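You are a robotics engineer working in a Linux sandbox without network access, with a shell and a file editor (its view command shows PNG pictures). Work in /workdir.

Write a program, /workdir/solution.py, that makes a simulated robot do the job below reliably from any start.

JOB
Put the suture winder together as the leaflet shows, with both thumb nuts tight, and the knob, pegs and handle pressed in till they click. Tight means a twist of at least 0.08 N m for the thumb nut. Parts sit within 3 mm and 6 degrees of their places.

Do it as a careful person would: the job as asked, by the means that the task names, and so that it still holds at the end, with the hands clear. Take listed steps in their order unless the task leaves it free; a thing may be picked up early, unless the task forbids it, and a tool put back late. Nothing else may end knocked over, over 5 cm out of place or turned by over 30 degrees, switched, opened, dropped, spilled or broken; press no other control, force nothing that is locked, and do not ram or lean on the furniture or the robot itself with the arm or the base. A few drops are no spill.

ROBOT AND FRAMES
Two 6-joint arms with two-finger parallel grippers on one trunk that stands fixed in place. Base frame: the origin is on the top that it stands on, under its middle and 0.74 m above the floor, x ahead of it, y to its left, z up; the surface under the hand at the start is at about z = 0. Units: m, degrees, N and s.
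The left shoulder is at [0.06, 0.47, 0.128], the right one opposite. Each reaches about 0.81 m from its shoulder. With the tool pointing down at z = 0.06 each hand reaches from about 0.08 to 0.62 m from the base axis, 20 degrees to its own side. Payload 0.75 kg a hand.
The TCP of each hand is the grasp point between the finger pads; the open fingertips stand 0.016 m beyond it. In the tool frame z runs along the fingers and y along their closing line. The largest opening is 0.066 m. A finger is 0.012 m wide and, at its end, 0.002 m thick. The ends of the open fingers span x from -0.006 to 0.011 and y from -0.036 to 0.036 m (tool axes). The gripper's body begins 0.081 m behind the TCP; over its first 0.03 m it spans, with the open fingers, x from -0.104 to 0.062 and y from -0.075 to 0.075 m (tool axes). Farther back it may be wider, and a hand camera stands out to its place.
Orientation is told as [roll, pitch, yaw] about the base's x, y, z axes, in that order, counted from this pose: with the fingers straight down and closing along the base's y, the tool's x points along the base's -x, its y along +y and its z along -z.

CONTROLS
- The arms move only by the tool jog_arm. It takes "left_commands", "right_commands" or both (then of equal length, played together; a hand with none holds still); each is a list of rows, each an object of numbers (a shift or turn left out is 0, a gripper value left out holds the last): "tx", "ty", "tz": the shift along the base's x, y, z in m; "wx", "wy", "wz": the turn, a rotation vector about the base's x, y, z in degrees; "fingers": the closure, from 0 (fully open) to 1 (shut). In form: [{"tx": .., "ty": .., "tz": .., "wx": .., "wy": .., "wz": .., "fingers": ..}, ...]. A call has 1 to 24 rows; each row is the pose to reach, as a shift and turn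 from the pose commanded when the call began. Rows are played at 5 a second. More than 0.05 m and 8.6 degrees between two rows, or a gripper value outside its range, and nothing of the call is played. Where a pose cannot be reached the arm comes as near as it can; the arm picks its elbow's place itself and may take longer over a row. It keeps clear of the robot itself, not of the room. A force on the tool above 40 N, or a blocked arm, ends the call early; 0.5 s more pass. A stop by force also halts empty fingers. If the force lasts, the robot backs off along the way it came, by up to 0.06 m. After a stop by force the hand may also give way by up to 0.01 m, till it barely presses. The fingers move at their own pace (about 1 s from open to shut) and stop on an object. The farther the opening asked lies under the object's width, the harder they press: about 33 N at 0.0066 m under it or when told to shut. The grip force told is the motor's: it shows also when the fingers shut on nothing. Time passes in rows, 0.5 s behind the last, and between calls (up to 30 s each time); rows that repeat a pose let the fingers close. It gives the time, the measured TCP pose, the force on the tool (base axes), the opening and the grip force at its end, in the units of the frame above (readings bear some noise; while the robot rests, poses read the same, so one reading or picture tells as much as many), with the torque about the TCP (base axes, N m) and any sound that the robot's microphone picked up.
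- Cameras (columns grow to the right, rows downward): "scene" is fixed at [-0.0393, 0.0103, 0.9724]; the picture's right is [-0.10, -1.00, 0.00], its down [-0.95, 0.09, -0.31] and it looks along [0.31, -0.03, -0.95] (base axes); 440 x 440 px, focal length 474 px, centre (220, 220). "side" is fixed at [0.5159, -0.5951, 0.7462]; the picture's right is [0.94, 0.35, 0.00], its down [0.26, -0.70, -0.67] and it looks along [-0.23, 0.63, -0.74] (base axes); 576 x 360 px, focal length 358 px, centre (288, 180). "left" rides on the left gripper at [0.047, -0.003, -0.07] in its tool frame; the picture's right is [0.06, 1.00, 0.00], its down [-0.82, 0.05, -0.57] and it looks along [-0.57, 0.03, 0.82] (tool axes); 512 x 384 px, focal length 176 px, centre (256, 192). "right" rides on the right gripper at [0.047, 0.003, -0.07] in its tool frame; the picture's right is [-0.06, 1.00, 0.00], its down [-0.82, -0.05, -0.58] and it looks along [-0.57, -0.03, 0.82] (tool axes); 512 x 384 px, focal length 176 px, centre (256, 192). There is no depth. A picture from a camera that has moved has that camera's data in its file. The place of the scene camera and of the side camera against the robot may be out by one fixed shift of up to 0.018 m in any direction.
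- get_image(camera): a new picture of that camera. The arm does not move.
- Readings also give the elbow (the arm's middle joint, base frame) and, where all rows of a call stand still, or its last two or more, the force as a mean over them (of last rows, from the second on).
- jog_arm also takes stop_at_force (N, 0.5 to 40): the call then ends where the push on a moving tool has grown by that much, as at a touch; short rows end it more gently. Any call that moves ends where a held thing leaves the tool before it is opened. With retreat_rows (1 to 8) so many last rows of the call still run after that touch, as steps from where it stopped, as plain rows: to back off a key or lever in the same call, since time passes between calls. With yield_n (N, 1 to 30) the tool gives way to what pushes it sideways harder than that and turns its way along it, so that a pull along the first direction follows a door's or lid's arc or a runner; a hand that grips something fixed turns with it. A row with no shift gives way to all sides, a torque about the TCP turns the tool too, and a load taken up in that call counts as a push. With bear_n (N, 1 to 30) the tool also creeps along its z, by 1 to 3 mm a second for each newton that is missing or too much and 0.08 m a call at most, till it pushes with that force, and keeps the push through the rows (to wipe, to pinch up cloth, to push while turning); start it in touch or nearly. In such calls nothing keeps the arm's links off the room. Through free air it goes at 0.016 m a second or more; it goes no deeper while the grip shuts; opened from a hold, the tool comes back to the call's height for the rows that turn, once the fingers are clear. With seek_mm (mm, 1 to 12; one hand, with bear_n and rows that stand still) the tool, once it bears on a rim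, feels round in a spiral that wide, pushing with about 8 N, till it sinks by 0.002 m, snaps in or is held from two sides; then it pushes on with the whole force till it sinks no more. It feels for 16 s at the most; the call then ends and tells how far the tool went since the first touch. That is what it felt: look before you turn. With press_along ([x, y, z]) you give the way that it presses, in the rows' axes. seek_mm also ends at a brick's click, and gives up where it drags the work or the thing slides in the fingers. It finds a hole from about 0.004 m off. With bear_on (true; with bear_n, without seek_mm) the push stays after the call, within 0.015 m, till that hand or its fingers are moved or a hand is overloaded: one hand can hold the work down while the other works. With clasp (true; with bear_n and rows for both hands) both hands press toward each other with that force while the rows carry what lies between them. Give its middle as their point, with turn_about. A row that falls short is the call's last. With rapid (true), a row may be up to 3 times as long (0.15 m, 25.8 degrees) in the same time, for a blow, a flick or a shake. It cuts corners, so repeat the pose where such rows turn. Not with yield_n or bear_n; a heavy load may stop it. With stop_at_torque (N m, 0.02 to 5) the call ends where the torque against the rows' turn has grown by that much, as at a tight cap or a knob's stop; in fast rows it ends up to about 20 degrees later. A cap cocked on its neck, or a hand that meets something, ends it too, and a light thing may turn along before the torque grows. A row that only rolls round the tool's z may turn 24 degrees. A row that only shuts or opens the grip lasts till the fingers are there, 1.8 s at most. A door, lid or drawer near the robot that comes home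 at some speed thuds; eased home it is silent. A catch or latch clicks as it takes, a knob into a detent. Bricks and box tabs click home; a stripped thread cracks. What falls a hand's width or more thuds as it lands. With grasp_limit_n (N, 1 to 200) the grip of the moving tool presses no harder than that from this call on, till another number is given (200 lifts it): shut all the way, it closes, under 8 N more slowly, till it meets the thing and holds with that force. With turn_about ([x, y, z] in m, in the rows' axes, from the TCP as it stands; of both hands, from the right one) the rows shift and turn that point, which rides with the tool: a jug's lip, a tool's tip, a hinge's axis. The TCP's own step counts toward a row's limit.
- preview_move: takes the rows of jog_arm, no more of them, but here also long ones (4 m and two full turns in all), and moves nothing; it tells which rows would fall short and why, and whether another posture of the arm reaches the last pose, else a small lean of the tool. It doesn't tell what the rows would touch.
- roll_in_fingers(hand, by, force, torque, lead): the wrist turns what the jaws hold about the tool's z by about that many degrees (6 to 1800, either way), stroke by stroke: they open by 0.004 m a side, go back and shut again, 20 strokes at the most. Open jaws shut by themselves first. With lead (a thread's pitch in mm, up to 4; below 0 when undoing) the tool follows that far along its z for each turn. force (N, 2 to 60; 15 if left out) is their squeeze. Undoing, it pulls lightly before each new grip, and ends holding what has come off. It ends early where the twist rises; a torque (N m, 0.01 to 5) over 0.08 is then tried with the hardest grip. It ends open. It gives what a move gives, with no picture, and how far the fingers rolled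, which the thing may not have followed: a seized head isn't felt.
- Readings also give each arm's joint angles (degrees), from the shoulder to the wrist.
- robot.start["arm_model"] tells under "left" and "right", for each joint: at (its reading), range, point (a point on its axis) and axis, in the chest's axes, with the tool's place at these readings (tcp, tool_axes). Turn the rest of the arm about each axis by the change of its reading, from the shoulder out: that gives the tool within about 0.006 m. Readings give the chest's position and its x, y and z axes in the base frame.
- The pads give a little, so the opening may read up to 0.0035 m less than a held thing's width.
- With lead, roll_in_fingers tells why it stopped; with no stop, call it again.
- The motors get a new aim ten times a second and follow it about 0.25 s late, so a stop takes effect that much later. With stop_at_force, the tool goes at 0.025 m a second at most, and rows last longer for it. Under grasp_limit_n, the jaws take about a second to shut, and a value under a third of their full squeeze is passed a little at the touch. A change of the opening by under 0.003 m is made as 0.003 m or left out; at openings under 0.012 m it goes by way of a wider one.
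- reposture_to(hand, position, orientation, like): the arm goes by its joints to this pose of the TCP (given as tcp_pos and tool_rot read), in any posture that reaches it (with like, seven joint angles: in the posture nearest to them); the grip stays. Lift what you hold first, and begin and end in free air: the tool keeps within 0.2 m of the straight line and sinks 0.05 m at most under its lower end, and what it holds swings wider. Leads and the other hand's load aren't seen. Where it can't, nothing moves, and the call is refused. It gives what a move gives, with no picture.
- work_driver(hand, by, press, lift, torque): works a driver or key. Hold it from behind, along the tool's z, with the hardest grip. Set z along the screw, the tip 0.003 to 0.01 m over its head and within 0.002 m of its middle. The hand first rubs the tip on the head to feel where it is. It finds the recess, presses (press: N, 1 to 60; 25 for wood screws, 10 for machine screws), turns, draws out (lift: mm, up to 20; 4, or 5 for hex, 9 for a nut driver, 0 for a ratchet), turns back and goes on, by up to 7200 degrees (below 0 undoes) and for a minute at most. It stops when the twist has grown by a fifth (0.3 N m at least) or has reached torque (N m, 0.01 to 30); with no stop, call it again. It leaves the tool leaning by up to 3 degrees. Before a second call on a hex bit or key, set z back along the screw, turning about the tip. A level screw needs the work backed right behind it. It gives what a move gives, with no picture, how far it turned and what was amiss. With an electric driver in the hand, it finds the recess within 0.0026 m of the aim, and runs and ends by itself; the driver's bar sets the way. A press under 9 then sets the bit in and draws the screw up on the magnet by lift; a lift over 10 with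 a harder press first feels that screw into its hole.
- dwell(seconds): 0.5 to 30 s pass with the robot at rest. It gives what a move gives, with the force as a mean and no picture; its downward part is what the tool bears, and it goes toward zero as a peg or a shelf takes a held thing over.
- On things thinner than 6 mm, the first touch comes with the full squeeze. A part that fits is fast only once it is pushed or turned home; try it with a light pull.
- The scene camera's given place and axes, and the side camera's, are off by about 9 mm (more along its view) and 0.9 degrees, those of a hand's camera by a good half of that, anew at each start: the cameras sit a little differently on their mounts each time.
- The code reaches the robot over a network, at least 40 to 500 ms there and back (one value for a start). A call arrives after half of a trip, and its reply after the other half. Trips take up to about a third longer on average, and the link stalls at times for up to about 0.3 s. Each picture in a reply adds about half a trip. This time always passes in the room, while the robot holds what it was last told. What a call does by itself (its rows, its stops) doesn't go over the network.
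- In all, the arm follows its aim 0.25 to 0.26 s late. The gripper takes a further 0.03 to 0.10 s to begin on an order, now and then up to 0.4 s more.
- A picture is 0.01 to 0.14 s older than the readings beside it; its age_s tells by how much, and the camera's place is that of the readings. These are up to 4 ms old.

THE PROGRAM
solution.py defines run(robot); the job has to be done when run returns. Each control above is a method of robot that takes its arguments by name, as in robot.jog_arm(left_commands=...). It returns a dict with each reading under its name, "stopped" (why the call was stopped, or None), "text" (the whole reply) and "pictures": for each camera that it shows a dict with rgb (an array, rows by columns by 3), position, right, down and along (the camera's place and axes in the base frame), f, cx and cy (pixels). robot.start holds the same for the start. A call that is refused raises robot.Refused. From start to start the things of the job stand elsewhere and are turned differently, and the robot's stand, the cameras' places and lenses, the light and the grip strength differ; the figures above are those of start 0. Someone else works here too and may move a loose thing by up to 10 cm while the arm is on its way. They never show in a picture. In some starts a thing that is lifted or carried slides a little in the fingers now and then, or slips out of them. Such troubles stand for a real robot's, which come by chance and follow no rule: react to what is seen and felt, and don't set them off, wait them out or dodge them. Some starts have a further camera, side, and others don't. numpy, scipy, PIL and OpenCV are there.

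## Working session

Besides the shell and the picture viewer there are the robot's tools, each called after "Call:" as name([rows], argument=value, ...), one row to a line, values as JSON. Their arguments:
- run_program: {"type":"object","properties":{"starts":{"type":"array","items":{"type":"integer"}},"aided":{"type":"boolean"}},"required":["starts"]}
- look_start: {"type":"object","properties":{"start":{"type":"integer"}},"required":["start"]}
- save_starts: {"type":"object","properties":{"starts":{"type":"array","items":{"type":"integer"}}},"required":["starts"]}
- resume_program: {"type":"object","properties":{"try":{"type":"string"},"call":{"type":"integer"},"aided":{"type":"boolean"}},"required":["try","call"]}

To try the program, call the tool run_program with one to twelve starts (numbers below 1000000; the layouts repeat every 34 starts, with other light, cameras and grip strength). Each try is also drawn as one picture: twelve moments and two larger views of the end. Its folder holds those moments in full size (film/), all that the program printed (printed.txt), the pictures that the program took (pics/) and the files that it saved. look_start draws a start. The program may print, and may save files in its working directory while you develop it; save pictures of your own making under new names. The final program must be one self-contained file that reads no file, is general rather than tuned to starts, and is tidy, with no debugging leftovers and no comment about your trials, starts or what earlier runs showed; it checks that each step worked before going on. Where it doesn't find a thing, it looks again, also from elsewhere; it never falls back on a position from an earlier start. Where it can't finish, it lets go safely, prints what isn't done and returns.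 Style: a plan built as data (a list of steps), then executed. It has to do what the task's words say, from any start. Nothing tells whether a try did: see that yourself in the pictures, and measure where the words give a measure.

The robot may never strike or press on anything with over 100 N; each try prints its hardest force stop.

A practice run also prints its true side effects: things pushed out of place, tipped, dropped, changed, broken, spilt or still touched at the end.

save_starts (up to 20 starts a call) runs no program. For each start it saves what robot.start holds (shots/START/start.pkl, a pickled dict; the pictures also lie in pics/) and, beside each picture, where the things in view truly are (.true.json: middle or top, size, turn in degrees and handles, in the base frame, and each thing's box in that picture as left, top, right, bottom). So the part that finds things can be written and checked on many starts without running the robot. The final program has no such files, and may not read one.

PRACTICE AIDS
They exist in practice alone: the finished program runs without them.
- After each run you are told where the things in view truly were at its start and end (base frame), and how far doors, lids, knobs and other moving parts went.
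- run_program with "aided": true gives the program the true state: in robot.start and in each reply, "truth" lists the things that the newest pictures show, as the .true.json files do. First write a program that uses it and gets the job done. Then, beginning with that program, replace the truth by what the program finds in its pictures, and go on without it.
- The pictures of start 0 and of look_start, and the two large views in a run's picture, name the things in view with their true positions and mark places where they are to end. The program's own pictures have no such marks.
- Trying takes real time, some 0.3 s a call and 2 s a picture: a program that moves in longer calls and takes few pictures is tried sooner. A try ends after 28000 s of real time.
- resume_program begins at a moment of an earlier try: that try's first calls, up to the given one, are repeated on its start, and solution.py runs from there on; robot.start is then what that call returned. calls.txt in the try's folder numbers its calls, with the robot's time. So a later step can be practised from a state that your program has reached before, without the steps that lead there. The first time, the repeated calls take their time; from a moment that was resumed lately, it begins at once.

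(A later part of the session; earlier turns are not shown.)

```bash
cd /workdir; cat src/c_vision.py src/e_kin.py src/f_belief.py
```

```text
# ---------------------------------------------------------------- pictures and edges in them

EDGE_NOISE = 0.3


def hue(rgb):
    """Log brightness and two log colour ratios: the ratios hardly change in a shadow."""
    logs = np.log(np.maximum(rgb, 0) + 10.0)
    return np.stack([logs.mean(-1), logs[..., 0] - logs[..., 1], logs[..., 2] - logs[..., 1]], -1)


def misfit(hues, paint):
    """Squared distance, in spreads, of hues from what a paint looks like."""
    return np.square((hues - PAINT_MEAN[paint]) / PAINT_SPREAD[paint]).sum(-1)


DISTINCT = misfit(PAINT_MEAN[:, None], np.arange(len(PAINTS))) > 1
DISTINCT = DISTINCT | DISTINCT.T
DISTINCT[PAINT["mask"]] = DISTINCT[:, PAINT["mask"]] = False


class Picture:
    def __init__(self, data):
        self.rgb = np.asarray(data["rgb"], np.float32)
        self.f, self.centre = float(data["f"]), np.array([data["cx"], data["cy"]]) - 0.5
        self.size = np.array(self.rgb.shape[1::-1])
        axes = np.array([data["right"], data["down"], data["along"]]).T
        self.told = pose(data["position"], Rotation.from_matrix(axes).as_matrix())
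        self.smooth = cv2.GaussianBlur(self.rgb, (0, 0), 0.6)

    def balance(self, gains):
        self.smooth = self.smooth * np.float32(gains)

    def project(self, points):
        return points[..., :2] / np.maximum(points[..., 2:], 1e-3) * self.f + self.centre

    def rays(self, pixels):
        flat = (np.asarray(pixels, float) - self.centre) / self.f
        return np.concatenate([flat, np.ones_like(flat[..., :1])], -1)

    def inside(self, pixels, margin):
        return ((pixels > margin) & (pixels < self.size - 1 - margin)).all(-1)

    def colours(self, pixels):
        pixels = pixels.astype(np.float32)
        return cv2.remap(self.smooth, pixels[..., 0], pixels[..., 1], cv2.INTER_CUBIC,
                         borderMode=cv2.BORDER_REPLICATE)


def cast(bodies, rays):
    """Depth and paint seen along rays; bodies are (shape, pose in the camera's frame)."""
    depth, paint = np.full(len(rays), np.inf), np.full(len(rays), PAINT["any"])
    lengths = np.linalg.norm(rays, axis=1)
    for shape, frame in bodies:
        middle = carry(frame, shape.middle)
        near = np.flatnonzero((np.linalg.norm(np.cross(rays, middle), axis=1) < shape.radius * lengths))
        if len(near):
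            found, colour = shape.hit(inverse(frame)[:3, 3], rays[near] @ frame[:3, :3])
            first = found < depth[near]
            depth[near[first]], paint[near[first]] = found[first], colour[first]
    return depth, paint


class Outline:
    """Points on a body's visible edges between two paints, with the picture's edges found near each."""

    CLEAR = 1.8

    def __init__(self, picture, shape, frame, bodies, reach, spacing=3.0):
        self.picture = picture
        self.key = shape.sample(inverse(frame)[:3, 3], spacing / picture.f)
        self.points, tangents = shape.points(*self.key)
        seen = carry(frame, self.points)
        self.pixels = picture.project(seen)
        tangents = tangents / np.linalg.norm(tangents, axis=1, keepdims=True)
        run = picture.project(seen + 1e-4 * tangents @ frame[:3, :3].T) - self.pixels
        self.normals = run[:, ::-1] * [1, -1] / (np.linalg.norm(run, axis=1, keepdims=True) + 1e-12)
        self.sides = np.zeros((len(seen), 2), int)
        self.keep((seen[:, 2] > 0.015) & picture.inside(self.pixels, 4))
        for offset in (0.15, self.CLEAR):
            probes = self.pixels[:, None] + np.array([-offset, offset])[:, None] * self.normals[:, None]
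            depth, paint = (a.reshape(-1, 2) for a in cast(bodies, picture.rays(probes).reshape(-1, 3)))
            if offset < 1:
                own = shape.edges[self.key[0], 1:2] == paint
                gap = depth - carry(frame, self.points)[:, 2:]
                self.sides = paint
                self.keep(DISTINCT[tuple(paint.T)] & (own & (abs(gap) < 3 * MM)).any(1) & (gap > -3 * MM).all(1))
            else:
                self.keep((paint == self.sides).all(1))
        self.found = self.search(reach) if len(self.points) else np.zeros((0, 3))

    def keep(self, chosen):
        self.key = tuple(part[chosen] for part in self.key)
        self.points, self.pixels = self.points[chosen], self.pixels[chosen]
        self.normals, self.sides = self.normals[chosen], self.sides[chosen]

    def search(self, reach):
        """Offsets along each normal of up to three edges with the right colours on both sides."""
        steps = np.arange(-np.ceil(reach) - 3, np.ceil(reach) + 3.1, 0.5)
        line = self.pixels[:, None] + steps[:, None] * self.normals[:, None]
        beside = 0.8 * self.normals[:, None, ::-1] * [1, -1]
        profile = sum(self.picture.colours(line + k * beside) for k in (-1, 0, 1)) / 3
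        before, after = profile[:, :-8], profile[:, 8:]
        jump = np.linalg.norm(after - before, axis=2)
        slope = np.linalg.norm(profile[:, 5:-3] - profile[:, 3:-5], axis=2)
        first, second = self.sides[:, :1], self.sides[:, 1:]
        a, b = hue(before), hue(after)
        fit = np.maximum(misfit(a, first), misfit(b, second))
        swapped = misfit(a, second) + misfit(b, first) - misfit(a, first) - misfit(b, second)
        good = (fit < 22) & (swapped > 2) & (jump > 0.1 * np.linalg.norm(before + after + 60, axis=2) / 2)
        left, middle, right = slope[:, :-2], slope[:, 1:-1], slope[:, 2:]
        score = np.where((middle > left) & (middle >= right) & good[:, 1:-1] & (middle > 0.2 * jump[:, 1:-1]),
                         middle * np.minimum(swapped[:, 1:-1], 30), 0)
        place = steps[5:-5] + 0.25 * (left - right) / np.minimum(left - 2 * middle + right, -1e-6)
        best = np.argsort(-score, axis=1)[:, :3]
        score, place = np.take_along_axis(score, best, 1), np.take_along_axis(place, best, 1)
        return np.where(score > 0.3 * score[:, :1] + 1e-9, place, 1e3)

    def offsets(self, frame):
        """How far along its normal each point lies, with the body at frame, from where it was sampled."""
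        return ((self.picture.project(carry(frame, self.points)) - self.pixels) * self.normals).sum(1)

    def errors(self, offsets):
        gaps = offsets[:, None] - self.found
        return np.take_along_axis(gaps, abs(gaps).argmin(1)[:, None], 1)[:, 0]



    def slopes(self, frame):
        """Change of each offset with a nudge of the frame."""
        seen = carry(frame, self.points)
        push = np.c_[self.normals, -(self.normals * seen[:, :2]).sum(1) / seen[:, 2]] * self.picture.f / seen[:, 2:]
        return np.c_[push, np.cross(seen - frame[:3, 3], push)]

    def weights(self):
        """Points on one edge share their error, so a long edge counts for less than its points."""
        return self.sharpness() / (1 + np.bincount(self.key[0])[self.key[0]] / 6) / EDGE_NOISE ** 2

    def sharpness(self):
        """Steel mirrors what is around it, so its edges say little."""
        return np.where((self.sides == PAINT["steel"]).any(1), 0.08, 1)


@dataclass
class Fit:
    frame: np.ndarray
    information: np.ndarray
    pull: np.ndarray
    points: int
    share: float
    plain_share: float


def fit(picture, shape, expected, covariance, others):
    """The pose near the expected one (camera axes) at which the shape's outline lies on the picture's edges."""
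    values, vectors = np.linalg.eigh(covariance)
    spread = vectors * np.sqrt(values.clip(1e-14))
    guesses = np.random.default_rng(0).normal(size=(200, 6)) * np.linspace(0, 1.6, 200)[:, None]
    depth = max(norm(carry(expected, shape.middle)) - 0.5 * shape.radius, 0.06)
    blur = (norm(spread[:3]) + norm(spread[3:]) * (shape.radius + norm(shape.middle))) * picture.f / depth
    reach, step, frame = float(np.clip(1.5 * blur, 3, 30)), np.zeros(6), expected
    for attempt in range(6):
        outline = Outline(picture, shape, frame, others + [(shape, frame)], reach)
        if len(outline.points) < 8:
            return Fit(expected, np.zeros((6, 6)), np.zeros(6), 0, 0, 0)
        slopes, weights = outline.slopes(frame) @ spread, outline.weights()

        def errors_at(steps):
            gaps = ((steps - step) @ slopes.T)[..., None] - outline.found
            return np.take_along_axis(gaps, abs(gaps).argmin(-1)[..., None], -1)[..., 0]

        def costs_at(steps, scale):
            return (weights * (1 - 1 / (1 + (errors_at(steps) / scale) ** 2))).sum(1) * 0.5 + (steps ** 2).sum(1)

        steps = guesses[np.argsort(costs_at(guesses, reach / 4))[:10]] if attempt == 0 else step[None]
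        for scale in np.geomspace(max(reach / 3, 1), 0.6, 7):
            errors = errors_at(steps)
            trust = weights / (1 + (errors / scale) ** 2) ** 2
            normal = slopes.T @ (trust[..., None] * slopes) + np.eye(6)
            steps = steps - np.linalg.solve(normal, ((trust * errors) @ slopes + steps)[..., None])[..., 0]
        best = costs_at(steps, 0.7).argmin()
        errors, trust, moved = errors_at(steps)[best], trust[best], abs(slopes @ (steps[best] - step)).max()
        step = steps[best]
        frame = nudged(expected, spread @ step)
        if reach <= 3 and moved < 1.5:
            break
        reach = float(np.clip(moved / 2, 3, max(3, reach * 0.7)))
    slopes = outline.slopes(frame)
    information = slopes.T @ (trust[:, None] * slopes)
    pull = information @ spread @ step - slopes.T @ (trust * errors)
    close = abs(errors) < 0.8
    return Fit(frame, information, pull, len(errors), np.average(close, weights=outline.sharpness()), close.mean())


# ---------------------------------------------------------------- the arms' links and joints

SIDES = {"left": 1, "right": -1}
SHOULDERS = {hand: np.array([0.06, 0.47 * side, 0.1282]) for hand, side in SIDES.items()}
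UPPER_ARM, FOREARM, WRIST = np.array([0.06, 0, 0.3]), 0.3, 0.2
JOINT_AXES = (2, 1, 1, 2, 1, 2)
LOWEST = np.radians([-170, -60, 24, -150, 14, -168])
HIGHEST = np.radians([170, 68, 160, 150, 121, 168])
TOOL_DOWN = np.diag([-1.0, 1.0, -1.0])


def chain(hand, joints):
    """Points on the six joint axes, the axes, and the tool's pose; joints may be a stack of postures."""
    joints = np.asarray(joints)
    point, rotation = np.broadcast_to(SHOULDERS[hand], joints.shape[:-1] + (3,)), np.eye(3)
    points, axes = [], []
    for k, (axis, link) in enumerate(zip(JOINT_AXES, (0 * EZ, UPPER_ARM, 0 * EZ, FOREARM * EZ, 0 * EZ, WRIST * EZ))):
        rotation = rotation @ about(axis, joints[..., k])
        points.append(point)
        axes.append(rotation[..., axis])
        point = point + rotation @ link
    return np.stack(points, -2), np.stack(axes, -2), pose(point, rotation)


def forward(hand, joints):
    return chain(hand, joints)[2]


def jacobian(hand, joints, point=None):
    """Velocity of a point that rides with the tool, and the tool's turn, for each joint's turn."""
    points, axes, tool = chain(hand, joints)
    return np.vstack([np.cross(axes, (tool[:3, 3] if point is None else point) - points).T, axes.T])


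def backward(hand, tool):
    """The elbow-up posture for a tool pose, or for a stack of them; NaN beyond the arm's reach."""
    wrist = tool[..., :3, 3] - WRIST * tool[..., :3, 2] - SHOULDERS[hand]
    upper, bend = norm(UPPER_ARM), np.arctan2(UPPER_ARM[0], UPPER_ARM[2])
    span = np.linalg.norm(wrist, axis=-1)
    waist = np.arctan2(wrist[..., 1], wrist[..., 0])
    with np.errstate(invalid="ignore"):
        shoulder = (np.arccos(wrist[..., 2] / span) - bend
                    - np.arccos((upper ** 2 + span ** 2 - FOREARM ** 2) / (2 * upper * span)))
        elbow = np.pi + bend - np.arccos((upper ** 2 + FOREARM ** 2 - span ** 2) / (2 * upper * FOREARM))
    left = (rz(waist) @ ry(shoulder + elbow)).swapaxes(-1, -2) @ tool[..., :3, :3]
    return np.stack([waist, shoulder, elbow, np.arctan2(left[..., 1, 2], left[..., 0, 2]),
                     np.arccos(left[..., 2, 2].clip(-1, 1)), np.arctan2(left[..., 2, 1], -left[..., 2, 0])], -1)


def leeway(joints):
    """How far (radians) a posture is from the nearest joint limit; negative if it can't be taken."""
    return np.nan_to_num(np.minimum(joints - LOWEST, HIGHEST - joints).min(-1), nan=-1)


def filled(radius, xs, ys, zs):
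    """Balls (x, y, z, radius in m) that fill a box given in mm."""
    spans = [np.linspace(low + 0.7 * radius, high - 0.7 * radius, max(1, round((high - low) / radius)))
             for low, high in (xs, ys, zs)]
    return np.array([(*middle, radius) for middle in itertools.product(*spans)]) * MM


def finger_balls():
    tip = Shape(finger_solids(1)[:1]).skin(3.5 * MM)[0]
    tip = tip[(tip[:, 2] > 0) | (np.arange(len(tip)) % 3 == 0)]
    return np.vstack([np.c_[tip, (FINGERTIP[2] - tip[:, 2]) / 20], filled(12, (-26, 26), (5, 25), (-81, -28))])


FINGER_BALLS = finger_balls()
BODY_BALLS = np.vstack([filled(20, (-26, 26), (-78, 78), (-118, -77)), filled(20, (-108, -30), (-28, 28), (-135, -77)),
                        filled(16, (30, 66), (-18, 18), (-95, -55)), filled(32, (-40, 40), (-36, 36), (-215, -111))])


def hand_balls(opening):
    finger = FINGER_BALLS + [0, opening / 2, 0, 0]
    return np.vstack([finger, finger * [1, -1, 1, 1], BODY_BALLS])


UPPER_ARM_BALLS = np.array([(0, 0, z, 36) for z in range(90, 270, 30)] + [(0, y, 292, 22) for y in (-36, 0, 36)]
                           + [(60, 0, 300, 58)]) * MM


def arm_balls(hand, joints, in_hand):
    """Middles and radii of balls that cover the arm and the given balls (tool axes) in its hand."""
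    points, _, tool = chain(hand, joints)
    upper = pose(points[..., 1, :], rz(joints[..., 0]) @ ry(joints[..., 1]))
    elbow, wrist = points[..., 2:3, :], points[..., 4:5, :]
    forearm = elbow + np.linspace(0, 1, 9)[1:, None] * (wrist - elbow)
    middles = np.concatenate([carry(tool, in_hand[:, :3]), carry(upper, UPPER_ARM_BALLS[:, :3]), forearm], -2)
    return middles, np.r_[in_hand[:, 3], UPPER_ARM_BALLS[:, 3], np.full(8, 0.045)]


class Obstacles:
    """Surface points of things and, as balls, the fixtures and the other arm."""

    FIXTURES = np.array([(0, 0, z, 0.06 if z < 0.1 else 0.045) for z in np.arange(0.02, 0.8, 0.03)])
    FEET = np.array([(x + dx, y, z, radius) for x, y, _ in SHOULDERS.values()
                     for dx, z, radius in ((0, -0.16, 0.2), (0, 0.06, 0.075), (0, 0.12, 0.075), (-0.14, 0, 0.08))])
    WALLS = np.array([(-0.36, -0.568), (0.715, 0.568)])

    def __init__(self, points, other_arm=np.zeros((0, 4))):
        sparse = points[np.unique((points / 0.008).round() @ [1e6, 1e3, 1], return_index=True)[1]]
        self.fine, self.coarse = (cKDTree(p, balanced_tree=False, compact_nodes=False) for p in (points, sparse))
        self.balls = np.vstack([self.FIXTURES, other_arm])

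    def gaps(self, middles, radii, far=0.02):
        """The least gap, up to `far`, between each set of balls and anything else."""
        big = radii > 0.011
        walls = np.minimum(middles[..., :2] - self.WALLS[0], self.WALLS[1] - middles[..., :2]).min(-1)
        near = np.minimum(middles[..., 2], radii + 4 * (walls - radii))
        for tree, own in ((self.fine, ~big), (self.coarse, big & (radii < 0.025)), (self.coarse, radii >= 0.025)):
            if own.any():
                found = tree.query(middles[..., own, :], distance_upper_bound=radii[own].max() + far)[0]
                near[..., own] = np.minimum(near[..., own], found)
        gaps = np.minimum((near - radii).min(-1), far)
        some = big | (np.arange(len(radii)) % 16 == 0)
        for balls, own in ((self.balls, some), (self.FEET, some & (radii < 0.035))):
            apart = cdist(middles[..., own, :].reshape(-1, 3), balls[:, :3]) - balls[:, 3]
            gaps = np.minimum(gaps, (apart.min(1).reshape(*np.shape(gaps), -1) - radii[own]).min(-1))
        return gaps


# ---------------------------------------------------------------- where everything is believed to be

class Belief:
    """A Kalman filter over the arms' joint errors, the cameras' mounts and the things' poses."""

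    def __init__(self):
        self.unknowns, self.covariance = [], np.zeros((0, 0))

    def add(self, unknown, covariance):
        unknown.slot = slice(len(self.covariance), len(self.covariance) + 6)
        self.unknowns.append(unknown)
        self.covariance = np.pad(self.covariance, (0, 6))
        self.reset(unknown, covariance)

    def reset(self, unknown, covariance, kept=0.0):
        """Scales down what is known of one unknown and adds new doubt."""
        self.covariance[unknown.slot] *= kept
        self.covariance[:, unknown.slot] *= kept
        self.covariance[unknown.slot, unknown.slot] += covariance

    def sensitivity(self, node, viewer):
        """Change of a node's pose in the viewer's axes with every unknown."""
        origin = node.frame()[:3, 3]
        return both(viewer.frame()[:3, :3].T) @ (node.motion(origin) - viewer.motion(origin))

    def doubt(self, node, viewer):
        slopes = self.sensitivity(node, viewer)
        return slopes @ self.covariance @ slopes.T

    def update(self, node, viewer, found, noise=spread_of(0.1, 0.05)):
        slopes = self.sensitivity(node, viewer)
        shared = self.covariance @ slopes.T
        gain = shared @ np.linalg.inv(np.eye(6) + found.information @ (slopes @ shared + noise))
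        self.covariance -= gain @ found.information @ shared.T
        self.covariance = (self.covariance + self.covariance.T) / 2
        step = gain @ found.pull
        for unknown in self.unknowns:
            unknown.correct(step[unknown.slot])


class JointErrors:
    def __init__(self, belief, covariance):
        self.angles = np.zeros(6)
        belief.add(self, covariance)

    def correct(self, step):
        self.angles += step


class Node:
    """A pose relative to a parent: another node, an arm's tool, or None for the robot's base frame."""

    def __init__(self, belief, parent, local, covariance):
        self.belief, self.parent, self.local = belief, parent, local
        belief.add(self, covariance)

    def parent_frame(self):
        return self.parent.frame() if self.parent else np.eye(4)

    def frame(self):
        return self.parent_frame() @ self.local

    def correct(self, step):
        self.local = nudged(self.local, step)

    def motion(self, point):
        """Shift of a point that rides with this node, and the node's turn, for each unknown."""
        out = self.parent.motion(point) if self.parent else np.zeros((6, len(self.belief.covariance)))
        out[:, self.slot] += self.own_motion(point, self.parent_frame())
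        return out

    def own_motion(self, point, parent_frame):
        lever = np.eye(6)
        lever[:3, 3:] = -crossing(point - (parent_frame @ self.local)[:3, 3])
        return lever @ both(parent_frame[:3, :3])


class Thing(Node):
    def __init__(self, belief, name, kind):
        super().__init__(belief, None, np.eye(4), np.zeros((6, 6)))
        self.name, self.kind, self.known = name, kind, False

    @property
    def shape(self):
        return SHAPES[self.kind]

    def middle(self):
        return carry(self.frame(), self.shape.middle)

    def put(self, parent, frame, covariance):
        """Takes the thing to be at frame and to go with parent; the doubt is in the parent's axes."""
        self.parent, self.known = parent, True
        self.local = inverse(self.parent_frame()) @ frame
        self.belief.reset(self, np.zeros((6, 6)))
        self.loosen(covariance)

    def loosen(self, covariance):
        """Adds doubt about the thing's middle and about its turn round that."""
        lever = np.eye(6)
        lever[:3, 3:] = crossing(self.local[:3, :3] @ self.shape.middle)
        self.belief.reset(self, lever @ covariance @ lever.T, kept=1.0)

    def points(self):
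        return carry(self.frame(), self.shape.skin(0.008 if self.kind == "leaflet" else 0.003)[0])
```

```bash
cd /workdir; cat src/g_arm.py src/h_world.py
```

```text
# ---------------------------------------------------------------- moving an arm

ROW_KEYS = ("tx", "ty", "tz", "wx", "wy", "wz")
JOINT_ERRORS = np.diag(np.radians([1.0, 0.8, 0.8, 2.0, 2.0, 2.0]) ** 2)
JOINT_PLAY = np.diag(np.radians([0.05, 0.05, 0.07, 0.1, 0.1, 0.07]) ** 2)
MOUNT_ERRORS = spread_of((5, 4, 6), 0.35)
STIFFNESS = np.array([140.0, 550.0, 450.0, 50.0, 90.0, 12.0])


class Trouble(Exception):
    """A step didn't work out; the text says how."""


class Stopped(Trouble):
    """A move ended early."""


class Slipped(Trouble):
    """A hand lost what it held."""


def read_pose(reply, hand):
    rotation = Rotation.from_euler("xyz", reply[hand + "_tool_rot"], degrees=True).as_matrix()
    return pose(reply[hand + "_tcp_pos"], rotation @ TOOL_DOWN)


def usual_lags(hand, joints):
    """How far each joint's aim must lead it to turn it backward and forward, against friction and weight."""
    points, _, tool = chain(hand, joints)
    reach = np.hypot(*(0.4 * points[2] + 0.35 * points[4] + 0.25 * tool[:3, 3] - SHOULDERS[hand])[:2])
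    return np.radians([[-0.2, -0.9 - 5.2 * reach, -0.85, -0.2, -0.2, -0.25], [0.2, -0.3, 0.0, 0.2, 0.1, 0.25]])


class Arm:
    """One arm: what it reads, what it was told, and where its tool truly is."""

    def __init__(self, robot, hand, belief):
        self.robot, self.hand, self.belief = robot, hand, belief
        self.errors, self.play = JointErrors(belief, JOINT_ERRORS), JointErrors(belief, JOINT_PLAY)
        self.joints = self.aim = backward(hand, read_pose(robot.start, hand))
        self.opening = robot.start[hand + "_opening"]
        self.told_mount = inverse(read_pose(robot.start, hand)) @ Picture(robot.start["pictures"][hand]).told
        self.camera = Node(belief, self, self.told_mount, MOUNT_ERRORS)
        self.fingers = Node(belief, self, np.eye(4), np.zeros((6, 6)))
        self.extra_lags = np.zeros((2, 6))
        self.gains = np.ones(3)
        self.partner, self.held, self.held_width, self.clicks = None, None, 0.0, 0
        self.reply, self.force = robot.start, np.zeros(3)

    def forget(self):
        self.belief.reset(self.errors, JOINT_ERRORS)
        self.belief.reset(self.camera, MOUNT_ERRORS)

    def posture(self):
        """The true joint angles."""
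        return self.joints + self.errors.angles + self.play.angles

    def frame(self):
        return forward(self.hand, self.posture())

    def motion(self, point):
        out = np.zeros((6, len(self.belief.covariance)))
        out[:, self.errors.slot] = out[:, self.play.slot] = jacobian(self.hand, self.posture(), point)
        return out

    def balls(self, opening=None):
        """Balls, in tool axes, that cover the hand and what it holds."""
        balls = hand_balls(self.opening if opening is None else opening)
        if self.held:
            points = carry(self.held.local, self.held.shape.skin(0.008)[0])
            balls = np.vstack([balls, np.c_[points, np.full(len(points), 0.002)]])
        return balls

    def moved_to(self, joints):
        kept = np.exp(-abs(joints - self.joints).sum() / (25 * DEG) - 0.05)
        self.play.angles *= kept
        self.belief.reset(self.play, (1 - kept ** 2) * JOINT_PLAY, kept)
        self.joints = joints

    def read(self, reply, aim):
        """Takes in a call's reply and what the call commanded."""
        self.moved_to(backward(self.hand, read_pose(reply, self.hand)))
        self.reply, self.opening, self.aim = reply, reply[self.hand + "_opening"], aim
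        self.force = np.array(reply[self.hand + "_force"])
        self.clicks += any(word in str(reply.get("heard", "")) for word in ("snap", "click"))

    def check_hold(self, reply):
        if self.held and (self.opening < 0.4 * self.held_width or "left the tool" in str(reply["stopped"])):
            raise Slipped(f"the {self.release().name} slipped out of the {self.hand} hand")

    def release(self):
        thing, self.held = self.held, None
        thing.put(None, thing.frame(), spread_of(1.5, 2))
        return thing

    def lags(self):
        return usual_lags(self.hand, self.joints) + self.extra_lags

    def still(self):
        """The aim at which the arm neither sinks nor rises."""
        return self.joints + self.lags().mean(0)

    def take_aim(self, aim):
        """Sets the command outright, by the joints."""
        tool = forward(self.hand, aim)
        angles = Rotation.from_matrix(tool[:3, :3] @ TOOL_DOWN).as_euler("xyz", degrees=True)
        self.read(self.robot.reposture_to(hand=self.hand, position=tool[:3, 3].tolist(), orientation=angles.tolist(),
                                          like=list(self.reply[self.hand + "_joint angles"])), aim)

    def settle(self, reply):
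        """Stops and the robot's own routines shift the command by an unknown amount: sets one that holds still."""
        self.read(reply, self.aim)
        self.take_aim(self.still())

    def act(self, tool, **options):
        """Calls one of the robot's own routines."""
        reply = getattr(self.robot, tool)(**options)
        for arm in (self, self.partner)[:1 + ("passed its limit" in str(reply["stopped"]))]:
            arm.settle(reply)
        self.check_hold(reply)
        return reply

    def rows(self, aims, opening=None):
        start = forward(self.hand, self.aim)
        rows = [dict(zip(ROW_KEYS, (difference(tool, start) / np.repeat([1, DEG], 3)).tolist()))
                for tool in forward(self.hand, aims)]
        if opening is not None:
            for row in rows:
                row["fingers"] = float(np.clip(1 - opening / FULL_OPENING, 0, 1))
        return rows

    def paced(self, aims, pace):
        """Aims along the way through the given ones, with no more than `pace` metres of travel for each row."""
        way = np.vstack([self.aim, aims])
        fine = np.vstack([np.linspace(a, b, 12, endpoint=False) for a, b in zip(way, way[1:])] + [way[-1]])
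        tools = forward(self.hand, fine)
        turns = Rotation.from_matrix(tools[1:, :3, :3] @ tools[:-1, :3, :3].swapaxes(1, 2)).magnitude()
        shifts = np.linalg.norm(np.diff(tools[:, :3, 3], axis=0), axis=1)
        swings = abs(np.diff(fine, axis=0) / [1, 1, 1, 1.3, 1.3, 1.3]).max(1)
        run = np.r_[0, np.cumsum(np.max([shifts / pace, turns / (7 * DEG), swings / (6 * DEG)], 0) + 1e-9)]
        marks = np.linspace(0, run[-1], int(np.ceil(run[-1])) + 1)[1:]
        return np.stack([np.interp(marks, run, column) for column in fine.T], -1)

    def jog(self, aims, opening=None, rows=18, **options):
        """Plays one row for each aim, up to `rows` in a call; gives the reason if it is stopped."""
        for batch in np.array_split(aims, int(np.ceil(len(aims) / rows))):
            if stopped := jog_together({self: batch}, opening, **options):
                return stopped
        return None

    def aims_for(self, postures):
        """Aims that lead the joints through true postures, allowing for their lag."""
        joints = np.asarray(postures) - self.errors.angles - self.play.angles
        lag, aims = self.aim - self.joints, []
        for before, after in zip(np.vstack([self.joints, joints]), joints):
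            low, high = usual_lags(self.hand, after) + self.extra_lags
            share = (abs(after - before) / (0.08 * DEG)).clip(0, 1) ** 2
            lag = lag + share * (np.where(after > before, high, low) - lag)
            aims.append(after + lag)
        return np.array(aims)

    def follow(self, postures, pace=0.04, opening=None, learn=True):
        """Moves through true postures in free air."""
        start = self.posture()
        way = np.vstack([start, postures])
        way = np.vstack([np.linspace(a, b, 2 + int(abs(b - a).max() / (3 * DEG)))[1:] for a, b in zip(way, way[1:])])
        aims = self.paced(self.aims_for(way), pace)
        if stopped := self.jog(np.vstack([aims, aims[-1]]), opening):
            raise Stopped(f"the {self.hand} arm {stopped}")
        last_step = way[-1] - (way[-2] if len(way) > 1 else start)
        if learn:
            miss = (way[-1] - self.posture()).clip(-0.6 * DEG, 0.6 * DEG) * (abs(last_step) > 0.08 * DEG)
            self.extra_lags[(last_step > 0).astype(int), range(6)] += miss * [0.2, 0.6, 0.25, 0.1, 0.15, 0.1]
            self.extra_lags = self.extra_lags.clip(-1.5 * DEG, 1.5 * DEG)

    def line(self, goal, step=0.01):
        """True postures along the straight way from the tool's pose to goal."""
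        start = self.frame()
        way = difference(goal, start)
        shares = np.linspace(0, 1, 2 + int(max(norm(way[:3]) / step, norm(way[3:]) / (3 * DEG))))[1:]
        postures = backward(self.hand, np.array([nudged(start, share * way) for share in shares]))
        if leeway(postures).min() < -8 * DEG or abs(np.diff(postures, axis=0, prepend=[self.posture()])).max() > 1:
            raise Trouble(f"the {self.hand} arm can't go straight there")
        return postures

    def slide(self, goal, pace=0.02, within=np.inf, **options):
        """Goes straight to a pose, and again if it ends further off than `within`."""
        for _ in range(3):
            self.follow(self.line(goal), pace, **options)
            if norm(difference(goal, self.frame())[:3]) < within:
                return

    def roll(self, angle, step=20 * DEG, **options):
        """Turns the last joint alone; gives the reason if it is stopped."""
        shares = np.linspace(0, 1, 1 + int(np.ceil(abs(angle) / step + 1e-6)))[1:]
        aims = self.aim + np.outer(shares * angle, np.eye(6)[5])
        return self.jog(aims, rows=int(min(170 * DEG / step, 16)), **options)

    def set_fingers(self, opening, **options):
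        self.jog(np.tile(self.aim, (2, 1)), opening, **options)

    def give(self, force, point):
        """How far the aims must lead the joints for the hand to push with a force at a point."""
        return jacobian(self.hand, self.posture(), point)[:3].T @ force / STIFFNESS

    def eased(self):
        """The aim with the push taken off."""
        return self.joints + (self.aim - self.joints).clip(*self.lags())


def jog_together(aims, opening=None, **options):
    """Plays rows for one arm or both, as many for each; gives the reason if it is stopped."""
    first = next(iter(aims))
    reply = first.robot.jog_arm(**{arm.hand + "_commands": arm.rows(way, opening) for arm, way in aims.items()}, **options)
    if reply["stopped"]:
        for arm in (first, first.partner):
            arm.settle(reply)
    for arm, way in aims.items():
        if not reply["stopped"]:
            arm.read(reply, way[-1])
        arm.check_hold(reply)
    return reply["stopped"]


# ---------------------------------------------------------------- looking

THINGS = {"base": "base", "leaflet": "leaflet", "rest": "rest", "block": "block", "reel": "reel", "axle": "axle",
          "knob": "knob", "roller": "roller", "winding wheel": "winding wheel", "crank wheel": "crank wheel",
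          "first nut": "nut", "second nut": "nut", "handle": "handle", "first peg": "peg", "second peg": "peg"}
PARKED = {hand: backward(hand, at_mm(300, 440 * side, 330, TOOL_DOWN)) for hand, side in SIDES.items()}
FIXTURES = Shape(lathe("mask", [(58, 0), (58, 25), (40, 70), (26, 90), (26, 900)])
                 + [solid for x, y, _ in SHOULDERS.values() for solid in
                    lathe("mask", [(105, 0), (105, 40), (80, 80), (70, 190)], (x / MM, y / MM, 0))
                    + box("mask", (x / MM - 200, x / MM), (y / MM - 70, y / MM + 70), (0, 80))])
LANDMARKS = ("base", "rest", "block")
ON_TABLE = spread_of((3, 3, 0.15), (0.05, 0.05, 3))


@dataclass(eq=False)
class Shot:
    """A hand camera's picture with the arm's state when it was taken."""
    arm: Arm
    picture: Picture
    joints: np.ndarray
    opening: float
    robot_parts: list

    def fresh(self):
        return self.joints is self.arm.joints

    def posture(self):
        return self.joints + self.arm.errors.angles + self.fresh() * self.arm.play.angles

    def frame(self):
        return forward(self.arm.hand, self.posture()) @ self.arm.camera.local

    def motion(self, point):
        arm, out = self.arm, np.zeros((6, len(self.arm.belief.covariance)))
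        out[:, arm.errors.slot] = jacobian(arm.hand, self.posture(), point)
        out[:, arm.play.slot] = self.fresh() * out[:, arm.errors.slot]
        out[:, arm.camera.slot] = arm.camera.own_motion(point, forward(arm.hand, self.posture()))
        return out

    def noise(self, thing):
        """What a fit may be off by; a thing's distance is only as good as the model's size."""
        noise = spread_of(0.1, 0.05) if self.fresh() else spread_of(0.7, 0.12)
        ray = carry(inverse(self.frame()), thing.middle()) * 0.2 * MM / thing.shape.radius
        return noise + np.pad(np.outer(ray, ray), (0, 3))


class World:
    def __init__(self, robot):
        self.robot, self.belief = robot, Belief()
        self.arms = {hand: Arm(robot, hand, self.belief) for hand in SIDES}
        self.things = {name: Thing(self.belief, name, kind) for name, kind in THINGS.items()}
        for arm, partner in itertools.permutations(self.arms.values()):
            arm.partner = partner

    def known(self):
        return [thing for thing in self.things.values() if thing.known]

    def bodies(self, shot, without=()):
        """Everything that is expected in a picture, in the camera's frame."""
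        things = [(thing.shape, thing.frame()) for thing in self.known() if thing not in without]
        view = inverse(shot.frame())
        return ([(SHAPES["table"], view), (fingers_at(shot.opening), inverse(shot.arm.camera.local))]
                + [(shape, view @ frame) for shape, frame in shot.robot_parts + things])

    def robot_parts(self, arm):
        """What an arm's camera may see of the robot, apart from its own fingers."""
        other = arm.partner
        balls = [np.c_[arm_balls(other.hand, other.posture(), BODY_BALLS[::3] + [0, 0, 0, 0.008])],
                 np.c_[arm_balls(arm.hand, arm.posture(), np.zeros((0, 4)))][:-3]]
        return [(Balls(np.vstack(balls)), np.eye(4)), (FIXTURES, np.eye(4)), (fingers_at(other.opening), other.frame())]

    def shoot(self, arm):
        picture = Picture(self.robot.get_image(camera=arm.hand)["pictures"][arm.hand])
        arm.moved_to(backward(arm.hand, picture.told @ inverse(arm.told_mount)))
        shot = Shot(arm, picture, arm.joints, arm.opening, self.robot_parts(arm))
        pixels = np.mgrid[8:picture.size[0]:12, 8:picture.size[1]:12].reshape(2, -1).T
        depth, paint = cast(self.bodies(shot), picture.rays(pixels))
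        colours = picture.smooth[pixels[:, 1], pixels[:, 0]][(paint == PAINT["table"]) & (depth < 0.6)]
        colours = colours[(abs(hue(colours) - PAINT_MEAN[PAINT["table"]]) < [0.8, 0.17, 0.17]).all(1)]
        if len(colours) > 60:
            arm.gains = TABLE_COLOUR / np.median(colours[colours[:, 1] >= np.median(colours[:, 1])], axis=0)
        picture.balance(arm.gains)
        return shot

    def outline_fit(self, shot, thing, guess=None):
        """Fits a thing's outline to the picture, near where it is believed to be or near a guess."""
        view = inverse(shot.frame())
        start, doubt = view @ thing.frame(), self.belief.doubt(thing, shot) + shot.noise(thing)
        if guess is not None:
            start, doubt = view @ guess, spread_of((4, 4, 10), 3)
        found = fit(shot.picture, thing.shape, start, doubt, self.bodies(shot, [thing]))
        found.pull += found.information @ difference(start, view @ thing.frame())
        return found

    def believe(self, shot, thing, found, least_share=0.5):
        if found.share >= least_share:
            self.belief.update(thing, shot, found, shot.noise(thing))
        return found.share >= least_share

    def measure(self, shot, thing):
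        """Believes what a picture shows of a thing if its outline lies well on the edges."""
        return self.believe(shot, thing, self.outline_fit(shot, thing))

    def track(self, shot, thing, doubt):
        """Measures a thing that may have shifted by about `doubt` or, if that fits much better, by far more."""
        thing.loosen(doubt)
        found = self.outline_fit(shot, thing)
        if found.share < 0.85:
            covariance = self.belief.covariance.copy()
            thing.loosen(15 * doubt)
            far = self.outline_fit(shot, thing)
            self.shares = (round(found.share, 2), round(far.share, 2))  # dev
            if far.share > max(found.share + 0.15, 0.55):
                return self.believe(shot, thing, far)
            self.belief.covariance = covariance
        else: self.shares = round(found.share, 2)  # dev
        return self.believe(shot, thing, found)

    def measure_fingers(self, shot):
        arm = shot.arm
        found = fit(shot.picture, fingers_at(shot.opening), inverse(arm.camera.local),
                    self.belief.doubt(arm.fingers, arm.camera), [])
        if found.share < 0.8:
            return False
        self.belief.update(arm.fingers, arm.camera, found)
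        return True

    # ------------------------------------------------------------ getting about

    def obstacles(self, arm, without=(), other_at=None):
        """What an arm must keep clear of; as long as the leaflet isn't found, that is all under its height."""
        points = [thing.points() for thing in self.known() if thing not in without and thing is not arm.held]
        if not self.things["leaflet"].known:
            roof = np.mgrid[-0.5:0.8:0.02, -0.7:0.7:0.02, 0.275:0.28].reshape(3, -1).T
            points.append(roof[norm_of(roof - SHOULDERS[arm.hand]) > 0.33])
        other = arm.partner
        middles, radii = arm_balls(other.hand, other.posture() if other_at is None else other_at, other.balls())
        small = radii < 0.011
        return Obstacles(np.vstack(points + [middles[small]]), np.c_[middles, radii + 0.012][~small])

    def route(self, arm, goal, obstacles, opening):
        """Postures that take the arm to goal with room to spare, if need be by way of higher ones."""
        start, balls = arm.posture(), arm.balls(opening)

        def gaps(postures):
            return obstacles.gaps(*arm_balls(arm.hand, postures, balls), far=0.03)

        ends, end_tips = gaps(np.array([start, goal])), forward(arm.hand, np.array([start, goal]))[:, :3, 3]

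        def free(a, b):
            way = np.linspace(a, b, 2 + int(abs((b - a) * [1, 1, 1, 0.5, 0.5, 0.3]).max() / (1.5 * DEG)))
            apart = cdist(forward(arm.hand, way)[:, :3, 3], end_tips)
            needed = np.minimum(0.022, (np.minimum(0.6 * ends, ends - 0.001) + 0.15 * apart).min(1))
            return all((gaps(way[::stride]) >= needed[::stride]).all() for stride in (6, 1))

        def exits(posture):
            """Ways up and away from a posture."""
            tool = forward(arm.hand, posture)
            firsts = backward(arm.hand, shifted(tool, 0.05 * np.array([0 * EZ, EZ, -tool[:3, 2]])))
            firsts = [posture] + [first for first in firsts[1:] if leeway(first) > 0 and free(posture, first)]
            for angle in (0, 8, 18, 32, 50):
                for first in firsts:
                    high = (first + np.array([0, -1, 0.15, 0, 0.3, 0]) * angle * DEG).clip(LOWEST, HIGHEST)
                    if angle == 0 or free(first, high):
                        yield [posture, first, high]
                        if angle:
                            break

        if free(start, goal):
            return [goal]
        pairs = sorted(itertools.product(exits(start), list(exits(goal))),
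                       key=lambda pair: abs(np.diff(pair[0] + pair[1][::-1], axis=0)).sum())
        for out, back in pairs:
            if free(out[-1], back[-1]):
                return out[1:] + back[::-1]
        chance = np.random.default_rng(0)
        for out, back in pairs * 4:
            between = ((out[-1] + back[-1]) / 2 + chance.normal(size=6) * 0.35).clip(LOWEST, HIGHEST)
            if free(out[-1], between) and free(between, back[-1]):
                return out[1:] + [between] + back[::-1]
        return None

    def travel(self, arm, goal, opening=None):
        """Takes the arm to a posture by a free way."""
        for attempt in range(3):
            widest = max(arm.opening, opening or 0)
            way = self.route(arm, goal, self.obstacles(arm), widest)
            if way is None:
                raise Trouble(f"there is no free way for the {arm.hand} arm")
            try:
                return arm.follow(way, (0.03 if arm.held else 0.045) / (1 + attempt), opening)
            except Stopped:
                if attempt == 2:
                    raise

    def park(self, arm):
        if abs(PARKED[arm.hand] - arm.posture()).max() > 5 * DEG:
            self.travel(arm, PARKED[arm.hand])

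    def bring(self, arm, goal, opening=None):
        """Takes an arm to a posture with the other one out of its way."""
        self.park(arm.partner)
        self.travel(arm, goal, opening)

    def viewpoint(self, arm, point, distance, facing=None, lean=0.0):
        """A free posture from which the hand's camera sees a point, looking along `facing` if it can."""
        turns = rz(np.radians(np.arange(0, 360, 20)))
        leans = np.radians([0, 15, 30, 45])
        rotations = (turns[:, None, None] @ ry(leans)[:, None] @ turns.swapaxes(1, 2)[:, None, None]
                     @ turns @ TOOL_DOWN)
        rotations, tilts = rotations.reshape(-1, 3, 3), np.tile(np.repeat(leans, len(turns)), len(turns))
        sight = arm.camera.local[:3, 3] + distance * unit([-0.2, 0, 1])
        postures = backward(arm.hand, pose(point - rotations @ sight, rotations))
        if facing is None:
            costs = 0.2 * abs(postures - arm.posture()).sum(1)
        else:
            costs = np.linalg.norm(rotations[:, :2, 0] + [np.cos(facing), np.sin(facing)], axis=1)
        costs = costs + 2 * abs(tilts - lean)
        usable = np.flatnonzero(leeway(postures) > 4 * DEG)
        obstacles = self.obstacles(arm, other_at=PARKED[arm.partner.hand])
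        order = usable[np.argsort(costs[usable])]
        for batch in np.array_split(order, len(order) // 12 + 1)[:20]:
            free = obstacles.gaps(*arm_balls(arm.hand, postures[batch], arm.balls(FULL_OPENING)), far=0.03) > 0.02 if len(batch) else []
            if np.any(free):
                return postures[batch[free][0]]
        return None
```

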